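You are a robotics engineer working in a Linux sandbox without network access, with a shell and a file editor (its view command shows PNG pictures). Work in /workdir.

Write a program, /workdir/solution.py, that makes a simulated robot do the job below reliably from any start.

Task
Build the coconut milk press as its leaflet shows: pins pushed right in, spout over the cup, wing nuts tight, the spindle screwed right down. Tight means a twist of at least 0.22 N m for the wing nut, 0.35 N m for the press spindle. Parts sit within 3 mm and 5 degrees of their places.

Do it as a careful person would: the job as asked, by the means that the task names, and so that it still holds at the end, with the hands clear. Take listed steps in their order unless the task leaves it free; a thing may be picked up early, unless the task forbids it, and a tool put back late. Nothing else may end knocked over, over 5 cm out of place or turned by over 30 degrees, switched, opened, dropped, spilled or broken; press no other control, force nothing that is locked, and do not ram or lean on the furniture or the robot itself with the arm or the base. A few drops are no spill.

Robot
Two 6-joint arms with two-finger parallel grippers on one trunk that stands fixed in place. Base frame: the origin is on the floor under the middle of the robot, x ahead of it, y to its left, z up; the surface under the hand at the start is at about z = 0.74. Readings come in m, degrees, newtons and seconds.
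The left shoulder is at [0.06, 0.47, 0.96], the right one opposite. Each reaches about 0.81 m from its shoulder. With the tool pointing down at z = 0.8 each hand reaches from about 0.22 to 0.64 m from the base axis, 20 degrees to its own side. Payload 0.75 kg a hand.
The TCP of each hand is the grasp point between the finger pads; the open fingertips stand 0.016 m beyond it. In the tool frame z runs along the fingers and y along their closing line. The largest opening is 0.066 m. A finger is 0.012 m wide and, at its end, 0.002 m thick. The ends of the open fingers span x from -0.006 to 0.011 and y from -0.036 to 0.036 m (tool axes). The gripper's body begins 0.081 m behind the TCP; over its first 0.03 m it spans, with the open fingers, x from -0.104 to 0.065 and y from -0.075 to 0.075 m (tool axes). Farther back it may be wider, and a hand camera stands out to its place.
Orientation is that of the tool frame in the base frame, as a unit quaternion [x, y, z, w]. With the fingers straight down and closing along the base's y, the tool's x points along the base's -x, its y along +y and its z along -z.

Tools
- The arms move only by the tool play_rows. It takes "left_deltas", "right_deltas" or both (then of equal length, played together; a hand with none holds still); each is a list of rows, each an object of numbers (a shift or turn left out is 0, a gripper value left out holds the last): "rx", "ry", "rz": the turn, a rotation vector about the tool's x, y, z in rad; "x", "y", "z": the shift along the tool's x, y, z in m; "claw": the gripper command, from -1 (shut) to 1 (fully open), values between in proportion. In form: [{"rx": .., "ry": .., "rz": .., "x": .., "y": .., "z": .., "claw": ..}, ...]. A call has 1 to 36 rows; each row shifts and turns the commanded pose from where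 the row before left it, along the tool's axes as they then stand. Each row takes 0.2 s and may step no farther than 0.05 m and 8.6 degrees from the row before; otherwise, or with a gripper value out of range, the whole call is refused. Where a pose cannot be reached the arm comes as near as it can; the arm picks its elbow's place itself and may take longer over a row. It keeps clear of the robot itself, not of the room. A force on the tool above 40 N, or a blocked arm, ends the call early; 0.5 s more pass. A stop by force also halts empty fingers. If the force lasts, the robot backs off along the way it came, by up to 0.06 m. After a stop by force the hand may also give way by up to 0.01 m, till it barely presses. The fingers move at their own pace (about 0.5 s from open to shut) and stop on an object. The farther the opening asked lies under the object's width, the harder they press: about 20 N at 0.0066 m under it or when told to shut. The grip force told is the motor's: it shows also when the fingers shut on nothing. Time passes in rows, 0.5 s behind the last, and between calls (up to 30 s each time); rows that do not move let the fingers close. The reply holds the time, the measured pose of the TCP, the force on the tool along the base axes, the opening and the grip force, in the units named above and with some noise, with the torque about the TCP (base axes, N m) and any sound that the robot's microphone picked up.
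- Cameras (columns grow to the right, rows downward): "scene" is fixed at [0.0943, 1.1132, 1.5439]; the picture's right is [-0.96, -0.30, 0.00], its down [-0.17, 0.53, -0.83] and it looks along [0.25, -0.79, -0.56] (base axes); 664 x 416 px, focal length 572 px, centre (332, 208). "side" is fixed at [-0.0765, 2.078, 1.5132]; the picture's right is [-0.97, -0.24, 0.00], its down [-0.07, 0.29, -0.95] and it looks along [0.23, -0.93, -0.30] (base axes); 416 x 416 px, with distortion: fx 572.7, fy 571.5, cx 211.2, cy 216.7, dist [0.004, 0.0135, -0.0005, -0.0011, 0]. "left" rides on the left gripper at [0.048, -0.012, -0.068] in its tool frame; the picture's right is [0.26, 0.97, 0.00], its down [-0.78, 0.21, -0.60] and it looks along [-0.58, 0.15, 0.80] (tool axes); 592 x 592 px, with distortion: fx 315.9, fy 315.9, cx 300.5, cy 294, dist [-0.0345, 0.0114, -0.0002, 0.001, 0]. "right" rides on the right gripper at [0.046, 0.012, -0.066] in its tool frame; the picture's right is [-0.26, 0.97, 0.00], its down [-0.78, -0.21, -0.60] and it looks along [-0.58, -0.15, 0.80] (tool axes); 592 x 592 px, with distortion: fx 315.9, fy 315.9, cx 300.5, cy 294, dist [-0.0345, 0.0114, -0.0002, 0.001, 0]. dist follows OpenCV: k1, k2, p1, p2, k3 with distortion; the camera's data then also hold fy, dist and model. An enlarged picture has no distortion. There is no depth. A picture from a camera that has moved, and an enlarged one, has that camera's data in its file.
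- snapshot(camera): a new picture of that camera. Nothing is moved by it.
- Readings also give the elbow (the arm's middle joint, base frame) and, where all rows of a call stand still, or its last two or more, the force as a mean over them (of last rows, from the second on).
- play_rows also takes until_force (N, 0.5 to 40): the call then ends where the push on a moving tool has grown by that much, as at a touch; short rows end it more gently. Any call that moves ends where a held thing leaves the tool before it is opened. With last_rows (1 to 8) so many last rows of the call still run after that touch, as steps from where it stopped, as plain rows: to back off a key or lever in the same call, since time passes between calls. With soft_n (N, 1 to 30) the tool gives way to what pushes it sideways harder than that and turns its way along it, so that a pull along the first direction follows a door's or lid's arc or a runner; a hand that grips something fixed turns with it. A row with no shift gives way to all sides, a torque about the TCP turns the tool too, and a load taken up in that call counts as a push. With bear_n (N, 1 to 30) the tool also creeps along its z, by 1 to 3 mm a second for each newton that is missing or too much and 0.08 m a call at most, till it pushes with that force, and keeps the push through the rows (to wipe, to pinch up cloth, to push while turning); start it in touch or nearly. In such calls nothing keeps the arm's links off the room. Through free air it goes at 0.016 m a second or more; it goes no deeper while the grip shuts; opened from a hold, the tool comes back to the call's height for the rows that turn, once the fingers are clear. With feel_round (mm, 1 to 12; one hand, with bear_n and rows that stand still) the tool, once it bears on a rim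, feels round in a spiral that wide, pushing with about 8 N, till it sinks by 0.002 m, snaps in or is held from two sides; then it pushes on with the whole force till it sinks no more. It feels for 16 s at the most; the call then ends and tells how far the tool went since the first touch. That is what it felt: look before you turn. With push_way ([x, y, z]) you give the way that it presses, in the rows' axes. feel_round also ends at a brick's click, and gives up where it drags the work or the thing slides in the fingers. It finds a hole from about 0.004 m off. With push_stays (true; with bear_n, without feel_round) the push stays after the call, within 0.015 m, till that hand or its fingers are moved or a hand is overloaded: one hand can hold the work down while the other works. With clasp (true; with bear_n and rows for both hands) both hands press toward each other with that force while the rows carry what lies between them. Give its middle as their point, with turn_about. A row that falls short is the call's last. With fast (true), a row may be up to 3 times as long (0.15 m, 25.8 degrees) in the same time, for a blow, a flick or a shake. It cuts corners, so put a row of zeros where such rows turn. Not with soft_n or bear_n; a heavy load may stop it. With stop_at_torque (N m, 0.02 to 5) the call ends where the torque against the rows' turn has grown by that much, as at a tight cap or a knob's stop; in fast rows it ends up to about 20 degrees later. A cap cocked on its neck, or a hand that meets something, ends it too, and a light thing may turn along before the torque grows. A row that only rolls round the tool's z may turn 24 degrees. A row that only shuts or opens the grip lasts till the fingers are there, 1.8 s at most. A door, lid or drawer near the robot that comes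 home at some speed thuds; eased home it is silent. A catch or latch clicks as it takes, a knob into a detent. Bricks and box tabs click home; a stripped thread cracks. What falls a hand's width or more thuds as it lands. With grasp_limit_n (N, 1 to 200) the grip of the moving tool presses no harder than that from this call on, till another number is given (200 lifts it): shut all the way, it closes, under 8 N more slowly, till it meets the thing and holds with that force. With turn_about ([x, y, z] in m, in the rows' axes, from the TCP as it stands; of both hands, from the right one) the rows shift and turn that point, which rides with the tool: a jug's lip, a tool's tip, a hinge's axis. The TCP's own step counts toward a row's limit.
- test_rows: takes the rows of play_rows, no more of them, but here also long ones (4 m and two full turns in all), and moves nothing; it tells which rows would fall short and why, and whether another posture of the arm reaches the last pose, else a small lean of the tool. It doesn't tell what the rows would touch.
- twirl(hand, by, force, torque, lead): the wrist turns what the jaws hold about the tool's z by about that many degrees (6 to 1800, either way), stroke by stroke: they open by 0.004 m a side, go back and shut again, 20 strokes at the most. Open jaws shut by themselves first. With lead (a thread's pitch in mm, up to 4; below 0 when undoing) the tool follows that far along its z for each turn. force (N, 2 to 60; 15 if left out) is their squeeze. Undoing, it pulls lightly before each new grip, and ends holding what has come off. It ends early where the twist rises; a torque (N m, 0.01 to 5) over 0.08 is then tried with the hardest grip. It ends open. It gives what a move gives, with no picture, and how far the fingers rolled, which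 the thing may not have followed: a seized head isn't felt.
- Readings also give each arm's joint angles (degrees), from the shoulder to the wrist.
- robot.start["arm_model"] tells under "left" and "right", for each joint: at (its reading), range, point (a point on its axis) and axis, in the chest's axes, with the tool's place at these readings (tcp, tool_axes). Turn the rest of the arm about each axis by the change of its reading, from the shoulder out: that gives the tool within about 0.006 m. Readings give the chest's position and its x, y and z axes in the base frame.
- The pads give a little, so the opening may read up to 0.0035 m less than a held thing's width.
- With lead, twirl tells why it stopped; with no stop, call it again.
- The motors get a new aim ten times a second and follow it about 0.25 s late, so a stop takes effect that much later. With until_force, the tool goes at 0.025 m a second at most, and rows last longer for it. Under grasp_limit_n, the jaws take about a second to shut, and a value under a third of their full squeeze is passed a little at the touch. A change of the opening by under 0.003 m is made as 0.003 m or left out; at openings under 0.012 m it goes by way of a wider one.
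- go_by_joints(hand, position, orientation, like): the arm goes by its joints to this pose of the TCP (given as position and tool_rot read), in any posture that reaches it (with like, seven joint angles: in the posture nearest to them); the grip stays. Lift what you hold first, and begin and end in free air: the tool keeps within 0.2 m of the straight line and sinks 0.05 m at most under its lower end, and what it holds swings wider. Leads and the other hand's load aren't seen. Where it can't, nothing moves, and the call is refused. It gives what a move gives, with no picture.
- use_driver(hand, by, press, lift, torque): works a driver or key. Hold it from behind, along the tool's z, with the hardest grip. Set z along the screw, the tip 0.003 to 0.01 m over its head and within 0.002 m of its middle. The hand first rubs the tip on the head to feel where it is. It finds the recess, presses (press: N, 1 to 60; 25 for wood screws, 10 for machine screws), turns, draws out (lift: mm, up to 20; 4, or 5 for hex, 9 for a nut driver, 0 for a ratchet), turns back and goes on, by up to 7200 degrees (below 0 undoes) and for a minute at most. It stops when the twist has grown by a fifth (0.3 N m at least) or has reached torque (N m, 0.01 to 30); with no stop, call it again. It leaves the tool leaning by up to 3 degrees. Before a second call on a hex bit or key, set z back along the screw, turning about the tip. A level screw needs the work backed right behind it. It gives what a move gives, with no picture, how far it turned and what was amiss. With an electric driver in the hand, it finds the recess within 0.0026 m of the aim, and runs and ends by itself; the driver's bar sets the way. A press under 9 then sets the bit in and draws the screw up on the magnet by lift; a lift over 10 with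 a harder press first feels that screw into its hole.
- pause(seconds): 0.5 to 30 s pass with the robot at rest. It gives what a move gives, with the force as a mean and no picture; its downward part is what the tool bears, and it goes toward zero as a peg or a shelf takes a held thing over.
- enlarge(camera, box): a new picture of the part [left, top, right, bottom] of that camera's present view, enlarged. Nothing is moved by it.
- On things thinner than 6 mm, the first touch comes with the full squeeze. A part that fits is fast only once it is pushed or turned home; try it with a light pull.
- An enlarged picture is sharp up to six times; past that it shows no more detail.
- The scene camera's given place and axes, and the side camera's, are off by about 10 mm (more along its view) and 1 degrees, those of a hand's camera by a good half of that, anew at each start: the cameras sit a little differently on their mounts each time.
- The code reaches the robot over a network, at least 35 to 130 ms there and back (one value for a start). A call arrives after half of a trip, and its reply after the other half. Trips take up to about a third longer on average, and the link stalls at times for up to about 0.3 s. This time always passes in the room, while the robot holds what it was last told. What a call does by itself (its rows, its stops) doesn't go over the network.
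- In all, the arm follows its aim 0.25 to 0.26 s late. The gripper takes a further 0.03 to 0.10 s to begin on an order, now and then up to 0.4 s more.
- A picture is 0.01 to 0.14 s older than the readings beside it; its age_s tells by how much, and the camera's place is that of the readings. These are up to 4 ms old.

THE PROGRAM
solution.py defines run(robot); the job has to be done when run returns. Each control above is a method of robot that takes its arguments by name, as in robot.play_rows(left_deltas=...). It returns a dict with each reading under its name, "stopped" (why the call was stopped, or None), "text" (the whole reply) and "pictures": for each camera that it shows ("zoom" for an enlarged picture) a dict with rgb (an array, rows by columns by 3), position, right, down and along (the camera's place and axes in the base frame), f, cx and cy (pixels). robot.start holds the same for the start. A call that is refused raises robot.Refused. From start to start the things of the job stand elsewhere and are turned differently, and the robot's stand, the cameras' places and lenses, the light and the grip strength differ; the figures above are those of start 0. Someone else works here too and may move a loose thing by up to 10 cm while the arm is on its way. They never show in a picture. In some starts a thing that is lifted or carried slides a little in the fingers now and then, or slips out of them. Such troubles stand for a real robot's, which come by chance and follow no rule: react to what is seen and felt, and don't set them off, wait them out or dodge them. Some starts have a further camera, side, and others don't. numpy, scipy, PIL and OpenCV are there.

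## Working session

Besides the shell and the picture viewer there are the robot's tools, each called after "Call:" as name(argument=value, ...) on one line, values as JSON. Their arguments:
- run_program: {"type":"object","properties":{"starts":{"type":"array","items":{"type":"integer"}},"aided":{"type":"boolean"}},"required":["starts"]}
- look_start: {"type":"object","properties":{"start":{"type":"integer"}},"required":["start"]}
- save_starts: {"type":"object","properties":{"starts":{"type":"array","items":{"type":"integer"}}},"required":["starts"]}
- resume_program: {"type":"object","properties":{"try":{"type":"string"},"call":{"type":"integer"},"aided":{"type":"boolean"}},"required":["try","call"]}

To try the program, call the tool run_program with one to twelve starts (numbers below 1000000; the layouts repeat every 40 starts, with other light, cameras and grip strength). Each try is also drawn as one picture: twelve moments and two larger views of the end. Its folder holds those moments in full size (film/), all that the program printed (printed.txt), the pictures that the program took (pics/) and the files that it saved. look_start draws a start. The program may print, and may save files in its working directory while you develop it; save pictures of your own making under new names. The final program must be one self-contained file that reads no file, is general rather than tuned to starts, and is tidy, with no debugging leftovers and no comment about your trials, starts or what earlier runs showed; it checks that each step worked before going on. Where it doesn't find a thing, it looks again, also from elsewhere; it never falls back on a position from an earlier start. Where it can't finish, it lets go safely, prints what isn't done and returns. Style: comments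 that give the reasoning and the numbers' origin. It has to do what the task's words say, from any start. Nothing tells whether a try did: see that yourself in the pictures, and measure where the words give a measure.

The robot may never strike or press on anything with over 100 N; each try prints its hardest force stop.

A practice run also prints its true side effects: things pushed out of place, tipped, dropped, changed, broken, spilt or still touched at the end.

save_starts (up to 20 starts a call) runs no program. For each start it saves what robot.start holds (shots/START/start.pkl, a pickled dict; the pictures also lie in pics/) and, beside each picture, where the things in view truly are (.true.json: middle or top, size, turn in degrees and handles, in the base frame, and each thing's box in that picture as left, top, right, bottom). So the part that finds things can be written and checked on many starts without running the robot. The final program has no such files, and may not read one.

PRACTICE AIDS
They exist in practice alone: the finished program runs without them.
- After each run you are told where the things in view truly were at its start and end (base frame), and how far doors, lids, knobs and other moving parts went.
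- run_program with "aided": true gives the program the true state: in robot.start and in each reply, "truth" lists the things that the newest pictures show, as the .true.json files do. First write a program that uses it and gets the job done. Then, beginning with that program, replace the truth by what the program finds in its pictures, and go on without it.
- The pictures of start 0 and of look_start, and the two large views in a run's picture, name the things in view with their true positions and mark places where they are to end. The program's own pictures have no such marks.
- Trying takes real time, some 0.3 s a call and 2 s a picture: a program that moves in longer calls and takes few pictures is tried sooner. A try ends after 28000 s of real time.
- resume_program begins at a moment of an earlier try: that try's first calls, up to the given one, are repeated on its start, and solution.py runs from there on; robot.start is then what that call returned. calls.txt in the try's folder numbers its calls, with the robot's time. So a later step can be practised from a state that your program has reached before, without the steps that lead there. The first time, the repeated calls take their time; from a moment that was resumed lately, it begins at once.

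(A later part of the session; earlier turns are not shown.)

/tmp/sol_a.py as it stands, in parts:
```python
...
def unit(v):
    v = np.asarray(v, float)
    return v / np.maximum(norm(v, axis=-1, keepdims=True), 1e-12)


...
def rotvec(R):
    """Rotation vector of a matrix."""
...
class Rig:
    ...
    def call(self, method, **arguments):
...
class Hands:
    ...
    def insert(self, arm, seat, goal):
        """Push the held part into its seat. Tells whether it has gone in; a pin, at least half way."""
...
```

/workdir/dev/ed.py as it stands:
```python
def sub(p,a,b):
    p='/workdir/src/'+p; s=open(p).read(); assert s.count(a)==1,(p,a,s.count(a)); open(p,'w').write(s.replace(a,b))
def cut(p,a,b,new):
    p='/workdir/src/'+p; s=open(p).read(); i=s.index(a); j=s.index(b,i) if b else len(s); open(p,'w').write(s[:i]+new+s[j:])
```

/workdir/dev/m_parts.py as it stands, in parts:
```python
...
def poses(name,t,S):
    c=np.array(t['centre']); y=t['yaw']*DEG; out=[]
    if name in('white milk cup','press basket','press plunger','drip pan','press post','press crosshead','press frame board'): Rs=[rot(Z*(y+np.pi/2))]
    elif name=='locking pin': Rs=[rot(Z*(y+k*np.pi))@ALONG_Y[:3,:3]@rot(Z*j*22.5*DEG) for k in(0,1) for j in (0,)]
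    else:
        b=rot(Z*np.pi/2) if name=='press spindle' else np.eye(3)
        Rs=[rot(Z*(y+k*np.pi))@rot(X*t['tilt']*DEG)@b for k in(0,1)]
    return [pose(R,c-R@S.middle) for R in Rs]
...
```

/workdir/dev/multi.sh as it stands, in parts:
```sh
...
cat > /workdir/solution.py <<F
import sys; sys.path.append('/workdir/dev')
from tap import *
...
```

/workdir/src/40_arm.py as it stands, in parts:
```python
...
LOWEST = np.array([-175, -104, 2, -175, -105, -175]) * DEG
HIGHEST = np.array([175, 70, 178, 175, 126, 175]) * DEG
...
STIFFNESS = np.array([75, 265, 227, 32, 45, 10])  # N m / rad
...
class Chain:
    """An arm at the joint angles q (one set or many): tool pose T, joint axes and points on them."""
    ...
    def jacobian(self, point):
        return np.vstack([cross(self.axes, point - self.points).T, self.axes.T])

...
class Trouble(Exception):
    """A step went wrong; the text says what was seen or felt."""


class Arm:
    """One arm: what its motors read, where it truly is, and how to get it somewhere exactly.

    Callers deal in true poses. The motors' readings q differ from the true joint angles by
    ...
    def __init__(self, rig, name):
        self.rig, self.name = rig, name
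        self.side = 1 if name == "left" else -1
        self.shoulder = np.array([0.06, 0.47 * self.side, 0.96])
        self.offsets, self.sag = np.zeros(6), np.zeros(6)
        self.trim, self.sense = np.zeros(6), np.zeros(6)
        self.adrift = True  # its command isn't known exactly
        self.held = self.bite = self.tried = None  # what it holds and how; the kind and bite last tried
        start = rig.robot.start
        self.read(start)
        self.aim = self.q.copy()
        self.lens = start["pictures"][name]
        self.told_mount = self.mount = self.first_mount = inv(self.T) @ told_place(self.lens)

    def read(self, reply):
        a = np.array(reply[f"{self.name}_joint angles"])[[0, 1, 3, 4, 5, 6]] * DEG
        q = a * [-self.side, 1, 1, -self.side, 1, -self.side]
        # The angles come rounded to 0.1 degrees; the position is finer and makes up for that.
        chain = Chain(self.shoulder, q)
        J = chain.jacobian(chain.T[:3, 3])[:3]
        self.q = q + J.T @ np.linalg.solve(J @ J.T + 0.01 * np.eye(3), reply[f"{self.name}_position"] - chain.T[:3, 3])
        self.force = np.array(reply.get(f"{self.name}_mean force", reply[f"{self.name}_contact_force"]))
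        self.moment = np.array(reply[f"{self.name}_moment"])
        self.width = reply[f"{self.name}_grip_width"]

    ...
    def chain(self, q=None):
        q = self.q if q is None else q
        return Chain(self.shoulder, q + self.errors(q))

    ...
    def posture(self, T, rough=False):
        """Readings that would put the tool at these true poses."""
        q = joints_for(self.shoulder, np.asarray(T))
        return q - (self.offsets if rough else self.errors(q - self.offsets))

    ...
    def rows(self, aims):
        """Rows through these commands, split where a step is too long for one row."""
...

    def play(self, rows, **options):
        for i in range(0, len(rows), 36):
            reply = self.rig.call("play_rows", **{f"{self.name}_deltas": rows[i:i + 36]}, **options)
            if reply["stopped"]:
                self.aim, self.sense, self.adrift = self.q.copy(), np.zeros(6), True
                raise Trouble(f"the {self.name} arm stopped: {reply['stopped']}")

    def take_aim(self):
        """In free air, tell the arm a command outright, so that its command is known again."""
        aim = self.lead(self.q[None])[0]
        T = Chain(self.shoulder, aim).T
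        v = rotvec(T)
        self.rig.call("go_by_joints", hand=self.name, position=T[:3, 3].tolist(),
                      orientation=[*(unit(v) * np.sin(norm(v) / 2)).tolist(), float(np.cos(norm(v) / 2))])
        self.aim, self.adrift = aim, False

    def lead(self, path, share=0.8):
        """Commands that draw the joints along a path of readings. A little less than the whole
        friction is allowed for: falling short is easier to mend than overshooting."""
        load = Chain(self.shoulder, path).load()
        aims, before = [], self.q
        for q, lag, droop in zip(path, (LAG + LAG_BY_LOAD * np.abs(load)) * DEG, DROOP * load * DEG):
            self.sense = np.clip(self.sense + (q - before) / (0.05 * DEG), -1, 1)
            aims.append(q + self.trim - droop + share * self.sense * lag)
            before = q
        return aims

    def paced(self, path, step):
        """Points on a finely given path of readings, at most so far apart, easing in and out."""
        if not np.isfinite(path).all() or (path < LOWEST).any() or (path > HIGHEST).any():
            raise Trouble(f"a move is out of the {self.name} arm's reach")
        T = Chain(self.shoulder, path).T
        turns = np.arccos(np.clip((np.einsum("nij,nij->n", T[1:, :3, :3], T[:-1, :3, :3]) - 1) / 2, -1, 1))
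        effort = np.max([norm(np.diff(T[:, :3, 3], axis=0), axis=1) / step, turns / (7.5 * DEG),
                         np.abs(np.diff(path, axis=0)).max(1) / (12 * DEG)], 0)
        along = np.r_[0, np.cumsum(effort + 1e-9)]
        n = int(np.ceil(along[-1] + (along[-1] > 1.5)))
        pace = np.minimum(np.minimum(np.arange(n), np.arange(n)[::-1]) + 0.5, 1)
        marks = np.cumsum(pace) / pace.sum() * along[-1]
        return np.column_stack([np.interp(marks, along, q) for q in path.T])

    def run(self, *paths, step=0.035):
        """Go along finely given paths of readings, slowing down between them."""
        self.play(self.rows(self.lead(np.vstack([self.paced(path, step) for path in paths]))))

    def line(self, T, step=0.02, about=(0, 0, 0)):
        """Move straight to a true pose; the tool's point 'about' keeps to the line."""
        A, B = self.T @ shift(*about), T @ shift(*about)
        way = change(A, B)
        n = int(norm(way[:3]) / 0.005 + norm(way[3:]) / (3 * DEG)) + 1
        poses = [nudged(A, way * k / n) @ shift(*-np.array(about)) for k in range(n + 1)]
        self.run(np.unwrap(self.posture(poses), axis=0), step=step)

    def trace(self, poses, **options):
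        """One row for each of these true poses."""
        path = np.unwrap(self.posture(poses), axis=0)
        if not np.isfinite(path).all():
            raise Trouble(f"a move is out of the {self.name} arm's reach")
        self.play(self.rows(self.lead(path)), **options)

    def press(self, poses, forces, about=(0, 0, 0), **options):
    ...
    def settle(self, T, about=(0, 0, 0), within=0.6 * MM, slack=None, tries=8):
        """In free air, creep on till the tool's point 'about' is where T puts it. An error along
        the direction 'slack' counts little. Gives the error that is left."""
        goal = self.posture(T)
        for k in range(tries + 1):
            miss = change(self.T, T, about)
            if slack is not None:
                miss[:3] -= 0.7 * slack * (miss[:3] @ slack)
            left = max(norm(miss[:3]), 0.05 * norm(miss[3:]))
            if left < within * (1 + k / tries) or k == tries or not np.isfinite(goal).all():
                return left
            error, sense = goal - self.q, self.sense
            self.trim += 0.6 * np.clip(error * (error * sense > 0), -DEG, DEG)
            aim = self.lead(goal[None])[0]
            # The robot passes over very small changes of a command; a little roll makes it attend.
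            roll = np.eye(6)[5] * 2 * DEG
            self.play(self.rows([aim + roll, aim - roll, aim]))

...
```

```bash
cd /workdir/dev; export OMP_NUM_THREADS=1; cat > /tmp/e1.py <<'E'
import sys; sys.path.insert(0,'/workdir/dev')
from ed import *
sub('40_arm.py','''    """A step went wrong; the text says what was seen or felt."""
''','''    """A step went wrong; the text says what was seen or felt."""


class HeldBack(Trouble):
    """The robot has cut a move short, to keep clear of itself."""
''')
cut('40_arm.py','    def play(self, rows','    def lead(self','''    def play(self, rows, **options):
        for i in range(0, len(rows), 36):
            reply = self.rig.call("play_rows", **{f"{self.name}_deltas": rows[i:i + 36]}, **options)
            if reply["stopped"]:
                self.aim, self.sense, self.adrift = self.q.copy(), np.zeros(6), True
                raise Trouble(f"the {self.name} arm stopped: {reply['stopped']}")
            if f"{self.name} hand out of reach" in reply["text"]:
                # The command stays wherever it got to. Up to 8 N the force reading is mere friction.
                push = self.force * 0.8 * (norm(self.force) > 8)
                self.aim, self.adrift = self.q - push @ self.chain().jacobian(self.T[:3, 3])[:3] / STIFFNESS, True
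                self.take_aim()
                raise HeldBack(f"the robot holds the {self.name} arm back")

    def take_aim(self):
        """Command the arm outright to where it is, so that its command is known again."""
        aim = self.lead(self.q[None])[0]
        T = Chain(self.shoulder, aim).T
        v = rotvec(T)
        with contextlib.suppress(Trouble):  # it is refused very near the other arm; the next way tries again
            self.rig.call("go_by_joints", hand=self.name, position=T[:3, 3].tolist(),
                          orientation=[*(unit(v) * np.sin(norm(v) / 2)).tolist(), float(np.cos(norm(v) / 2))],
                          like=np.insert(aim * self.signs / DEG, 2, 0).tolist())
            self.aim, self.adrift = aim, False

''')
sub('40_arm.py','''        self.shoulder = np.array([0.06, 0.47 * self.side, 0.96])
''','''        self.shoulder = np.array([0.06, 0.47 * self.side, 0.96])
        self.signs = np.array([-self.side, 1, 1, -self.side, 1, -self.side])  # the left arm's readings are mirrored
''')
sub('40_arm.py','''        a = np.array(reply[f"{self.name}_joint angles"])[[0, 1, 3, 4, 5, 6]] * DEG
        q = a * [-self.side, 1, 1, -self.side, 1, -self.side]
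''','''        q = np.delete(reply[f"{self.name}_joint angles"], 2) * self.signs * DEG
''')
sub('40_arm.py','''    def paced(self, path, step):
        """Points on a finely given path of readings, at most so far apart, easing in and out."""
        if not np.isfinite(path).all() or (path < LOWEST).any() or (path > HIGHEST).any():
            raise Trouble(f"a move is out of the {self.name} arm's reach")
''','''    def path(self, poses):
        """Readings that take the tool from where it is through these true poses."""
        path = np.unwrap(np.vstack([self.q, self.posture(poses)]), axis=0)[1:]
        if not ((path > np.minimum(LOWEST, self.q - DEG)) & (path < np.maximum(HIGHEST, self.q + DEG))).all():
            raise Trouble(f"a move is out of the {self.name} arm's reach")
        return path

    def paced(self, path, step):
        """Points on a finely given path of readings, at most so far apart, easing in and out."""
''')
sub('40_arm.py','''        self.play(self.rows(self.lead(np.vstack([self.paced(path, step) for path in paths]))))
''','''        try:
            self.play(self.rows(self.lead(np.vstack([self.paced(path, step) for path in paths]))))
        except HeldBack:
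            if np.abs(self.q - paths[-1][-1]).max() > 1.5 * DEG:
                raise
''')
sub('40_arm.py','self.run(np.unwrap(self.posture(poses), axis=0), step=step)','self.run(self.path(poses), step=step)')
sub('40_arm.py','''        path = np.unwrap(self.posture(poses), axis=0)
        if not np.isfinite(path).all():
            raise Trouble(f"a move is out of the {self.name} arm's reach")
        self.play(self.rows(self.lead(path)), **options)
''','''        self.play(self.rows(self.lead(self.path(poses))), **options)
''')
sub('40_arm.py','''        path = np.unwrap(self.posture(poses), axis=0)
        if not np.isfinite(path).all():
            raise Trouble(f"a move is out of the {self.name} arm's reach")
        aims = self.lead(path)
''','''        path = self.path(poses)
        aims = self.lead(path)
''')
sub('40_arm.py','''        goal = self.posture(T)
        for k in range(tries + 1):''','''        goal = self.path([T])[0]
        for k in range(tries + 1):''')
sub('40_arm.py',' or k == tries or not np.isfinite(goal).all():',' or k == tries:')
sub('40_arm.py','''        self.sense = np.zeros(6)
        self.play(self.rows(self.lead(self.q[None])))
''','''        self.sense = np.zeros(6)
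        self.run(np.array([self.q] * 2))
''')
E
python /tmp/e1.py; grep -n "\.paced\|\.run(" ../src/*.py | cut -c1-170; cat ../src/70_plan.py
```

```text
../src/40_arm.py:250:            self.play(self.rows(self.lead(np.vstack([self.paced(path, step) for path in paths]))))
../src/40_arm.py:261:        self.run(self.path(poses), step=step)
../src/40_arm.py:284:        self.run(np.array([self.q] * 2))
../src/50_rig.py:133:            arm.run(first, step=0.008)
../src/50_rig.py:134:        arm.run(*(np.linspace(a, b, 30) for a, b in zip(corners, corners[1:])), step=step)
../src/50_rig.py:137:            arm.run(last, step=0.008)
../src/85_screw.py:91:        arm.play(arm.roll(low[5]) + arm.rows(arm.lead(arm.paced(np.linspace([*arm.q[:5], low[5]], low, 8), 0.01))))
../src/85_screw.py:108:                arm.play(arm.roll(back) + arm.rows(arm.lead(arm.paced(rising, 0.015))))


# ---------------------------------------------------------------- choosing holds

HOVER = 0.045  # the open hand waits this far behind a hold, where its camera sees the part
TWIST = 60 * DEG  # a thread is turned so far before it is let go: twice what it takes to catch


class Seat:
    """A place in the press. place() gives the part's pose there, and any of so many turns about
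    its z will do. It goes in along 'way', with its point 'tip' first (part's frame, mm), for the
    last 'depth' mm. The guides are the things that it has to meet; it stays with the first.
    It is pushed with 'force' (N) at most, and wriggled in circles of 'wriggle' mm if it sticks.
    From there a part with a thread is screwed down by 'travel' mm."""

    def __init__(self, name, kind, place, guides, depth, turns=None, tip=(0, 0, 0), way=-Z, radius=0.05,
                 force=6.0, wriggle=1.0, travel=0.0):
        self.name, self.kind, self.place, self.guides = name, kind, place, guides
        self.depth, self.tip, self.way, self.radius = depth * MM, np.array(tip) * MM, way, radius
        self.force, self.wriggle, self.travel = force, wriggle * MM, travel * MM
        self.turns = kind.symmetries if turns is None else np.array([turn(Z, 2 * np.pi * k / turns) for k in range(turns)])

    @property
    def inward(self):
        return self.place()[:3, :3] @ self.way

    def variant(self, T):
        """The allowed turn that comes nearest to the pose T."""
        return min(self.turns, key=lambda S: norm(change(self.place() @ S, T)[3:]))

    def short(self, thing):
        """How far a part still has to go."""
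        return (carry(self.place(), self.tip) - carry(thing.T, self.tip)) @ self.inward

    def entered(self, thing, depth):
        """Whether a part is in line with its seat, and has gone in by so much."""
        beside = norm(cross(change(thing.T, self.place(), self.tip)[:3], self.inward))
        return beside < 4 * MM and self.short(thing) < self.depth - depth


class Spot:
    """Poses of a part (n, 4, 4) at which a hand is to take or leave it, with the way that the part
    comes out from there. Tells what each bite costs there, for either arm."""

    def __init__(self, rig, thing, poses, out=0.03 * Z, seat=None):
        self.rig, self.thing, self.poses, self.out = rig, thing, poses, out
        self.twist = TWIST if seat and seat.travel else 0.0
        self.push = seat.inward if seat and seat.kind is PIN else 0 * Z
        self.bites = [bite for bite in thing.kind.bites if not (seat and bite.rough)]

    def stations(self, G):
        """The tool's poses on the way to and from the holds G: with the part, then without."""
        turned_on = [around(G, self.poses[0][:3, 3], -Z * a) for a in np.linspace(0, self.twist, 4)[1:] if a]
        last = turned_on[-1] if turned_on else G
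        return np.stack([moved(G, self.out), G, *turned_on, last @ shift(z=-0.4 * HOVER), last @ shift(z=-HOVER)], -3)

    def bounds(self, arm, grips):
        """The cost of reach alone, for each pose (rows) and grip (columns)."""
        q = arm.posture(self.stations(self.poses[:, None] @ grips), rough=True)
        jumps = np.nan_to_num(np.abs(np.diff(q, axis=-2))).max((-1, -2)) > np.pi  # past a joint's stop
        # The first joint is soft: on a lever of 0.45 m it gives 20 N, on one of 0.6 m only 12 N.
        weak = (max(abs(cross(self.poses[0][:3, 3] - arm.shoulder, self.push)[2]) - 0.42, 0) / 0.07) ** 2
        return np.where(jumps, np.inf, strain(q).max(-1) + 0.15 * np.nan_to_num(np.abs(q[..., 1, 3])) + weak)

    def best(self, arm, grip, opening, bounds):
        """The least whole cost of a grip, and the pose that it belongs to."""
        order = [i for i in np.argsort(bounds)[:8] if np.isfinite(bounds[i])]
        if not order:
            return np.inf, None
        T = self.stations(self.poses[order] @ grip)
        balls = np.concatenate([arm.chain(arm.posture(T, rough=True)).balls(), placed(T, hand_balls(opening))], -2)
        stout = balls[0, 0, :, 3] > 14 * MM  # the hand's body needs more room than its fingers
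        fingers, body = (self.rig.room(balls[:, :, part], skip=[self.thing]).min(1) for part in (~stout, stout))
        tight = 2 * np.clip(1 - fingers / (9 * MM), 0, 1) ** 2 + 2 * np.clip(1 - body / (18 * MM), 0, 1) ** 2
        tight += 4 * (fingers < 0.5 * MM)  # the soft arm lets a finger graze, but that is the last resort
        cost = np.where((fingers > -2 * MM) & (body > 2 * MM), bounds[order] + tight, np.inf)
        return cost.min(), self.poses[order[cost.argmin()]] if np.isfinite(cost.min()) else None


class Plan:
    """Take a part from a Spot, where it has the pose 'start', with this arm and bite, and leave it at 'end'."""

    def __init__(self, cost, source=None, arm=None, bite=None, start=None, end=None):
        self.cost, self.source, self.arm, self.bite, self.start, self.end = cost, source, arm, bite, start, end


def cheapest(plans):
    return min(plans, key=lambda plan: plan.cost)


class Planner:
    def __init__(self, rig):
        self.rig = rig
        self.random = np.random.default_rng(0)

    def source(self, thing, T=None):
        """Where a part is taken from. One that stands in a hole comes out along its axis."""
        T, out = thing.T if T is None else T, 0.03 * Z
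        corners = carry(T, thing.shape.corners)
        gap = (corners[:, 2] - self.rig.top(corners, 3 * MM)).min()
        if -7 * MM < gap < 4 * MM:  # it does lie on that top; the gap is an error of the look
            T = moved(T, -gap * Z)
        if thing.kind in (POST, SPINDLE, PLUNGER) and T[2, 2] > 0.9:
            sunk = self.rig.room(placed(T, np.array([[0, 0, z, 0] for z in np.arange(5, 70, 5) * MM])), skip=[thing])
            out = T[:3, 2] * (0.075 if sunk < 0.015 else 0.03)
        return Spot(self.rig, thing, T @ thing.kind.symmetries, out)

    def target(self, thing, seat):
        return Spot(self.rig, thing, seat.place() @ seat.turns, -seat.inward * (seat.depth + 0.014), seat)

    def move(self, source, target, arms=None, bites=None, limit=np.inf):
        """The cheapest way to take a part from one Spot to another in one hold."""
        bites = bites or target.bites
        grips, penalties = np.array([b.G for b in bites]), np.array([b.penalty for b in bites])
        plan = Plan(limit)
        for arm in arms or self.rig.arms:
            here, there = source.bounds(arm, grips), target.bounds(arm, grips)
            least = here.min(0) + there.min(0) + penalties
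            for i in np.argsort(least):
                if least[i] >= plan.cost:
                    break
                first, start = source.best(arm, grips[i], bites[i].opening, here[:, i])
                if first + there[:, i].min() + penalties[i] < plan.cost:
                    second, end = target.best(arm, grips[i], bites[i].opening, there[:, i])
                    if first + second + penalties[i] < plan.cost:
                        plan = Plan(first + second + penalties[i], source, arm, bites[i], start, end)
        return plan

    def onward(self, arm, spot, extra=0.0):
        """The best of a Spot's poses for the part that an arm holds already; None if none will do."""
        grip = inv(arm.held.local)
        return spot.best(arm, grip, arm.bite.opening, spot.bounds(arm, grip[None])[:, 0] + extra)[1]

    def aside(self, arm):
        """A pose in which a held part can be put down: one that it rests in, or else as it hangs."""
        thing = arm.held
        hanging = pose(thing.T[:3, :3])
        for rests in (None, [moved(hanging, -carry(hanging, thing.shape.corners)[:, 2].min() * Z)]):
            poses = np.array([T @ S for T, S in zip(self.free_places(thing, rests=rests), itertools.cycle(thing.kind.symmetries))])
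            if len(poses):
                extra = norm(poses[:, :3, 3] - thing.T[:3, 3], axis=1) + (poses @ inv(thing.local))[:, 2, 2]
                if (T := self.onward(arm, Spot(self.rig, thing, poses), extra)) is not None:
                    return T
        raise Trouble(f"there is no room to put the {thing.name} down")

    def usable(self, spot, most=40):
        """For each arm, the best bites that work at a Spot, and what they cost."""
        usable = {}
        for arm in self.rig.arms:
            bounds = spot.bounds(arm, np.array([b.G for b in spot.bites]))
            costs = [spot.best(arm, b.G, b.opening, bounds[:, i])[0] + b.penalty for i, b in enumerate(spot.bites)]
            usable[arm] = [(costs[i], spot.bites[i]) for i in np.argsort(costs)[:most] if np.isfinite(costs[i])]
        return usable

    def free_places(self, thing, keep_off=None, rests=None):
        """Poses in which a part can be put down: flat on one top, and well clear of the rest.
        The table is sure to be there only between the boards' outer edges."""
        rig, kind = self.rig, thing.kind
        corners = np.vstack([carry(t.T, t.shape.corners) for t in rig.things if t.kind in TOPS])
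        heights = np.array([carry(rest, kind.weight)[2] for rest in kind.rests])
        if not rests:
            rests = kind.rests[:1] if kind.stands and kind is not POST else [r for r, h in zip(kind.rests, heights) if h < 1.1 * heights.min()]
        # Every other place is drawn from the middle, where both arms reach.
        places = self.random.uniform(corners.min(0), corners.max(0), (int(2500 + 120000 * thing.shape.size), 3))
        places[::2, :2] = self.random.normal((0.38, 0), (0.08, 0.17), places[::2, :2].shape)
        places[:, 2] = rig.top(places)
        poses = np.array([lying(kind, rests[i % len(rests)], self.random.uniform(0, 2 * np.pi), p) for i, p in enumerate(places)])
        balls = placed(poses, kind.balls[:40])
        rim = balls[..., None, :3] + (balls[..., None, 3:] + 0.01) * np.array([X, Y, -X, -Y])
        flat = (rig.top(rim) == places[:, None, None, 2]) & ((rim > corners.min(0)) & (rim < corners.max(0)))[..., :2].all(-1)
        flat = flat.all((1, 2))
        poses = poses[flat][rig.room(balls[flat] + [0, 0, 0.021, 0.018], skip=[thing]) > 0]
        return [T for T in poses if not (keep_off and keep_off(T[:3, 3]))][:500]

    def detour(self, source, target=None, keep_off=None, near=None):
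        """Where no one hold will do: the cheapest way to put the part down so that it can be taken
        anew to the target. With no target any easy place will do, best one near a point or the part."""
        thing = source.thing
        near = (target or source).poses[0][:3, 3] if near is None else near
        ends = [self.usable(spot) for spot in (source, target) if spot]
        rated = []
        for T in self.free_places(thing, keep_off):
            spot = self.source(thing, T)
            costs = [min([np.min(spot.bounds(arm, np.array([b.G for _, b in usable])).min(0) + [c for c, _ in usable])
                          for arm, usable in end.items() if usable], default=np.inf) for end in ends]
            rated.append((sum(costs) + norm(T[:3, 3] - thing.T[:3, 3]) + 2 * norm(T[:3, 3] - near), spot))
        best = Plan(np.inf)
        for least, spot in sorted(rated, key=lambda r: r[0])[:25]:
            if least < best.cost + 0.5:
                plan = self.move(source, spot, bites=[b for usable in ends[0].values() for _, b in usable])
                if plan.arm and target:
                    plan.cost += self.move(spot, target, bites=[b for usable in ends[1].values() for _, b in usable]).cost
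                elif plan.arm:
                    plan.cost += 3 * norm(plan.end[:3, 3] - near)
                best = cheapest([best, plan])
        return best

    def toward(self, seat, things):
        """The next move that brings one of these parts toward a seat, and whether it ends there.
        With each detour that a part has made already, another has to promise more."""
        sources = [self.source(thing) for thing in things]
        direct = cheapest(self.move(source, self.target(source.thing, seat)) for source in sources)
        gain = 1.5 + 2 * max(thing.detours for thing in things)
        if direct.cost > gain + 1.5:
            detour = cheapest(self.detour(source, self.target(source.thing, seat)) for source in sources)
            if detour.cost + gain < direct.cost:
                return detour, False
        if direct.arm:
            return direct, True
        return cheapest(self.detour(source, near=np.array([0.35, 0, TABLE])) for source in sources), False
```

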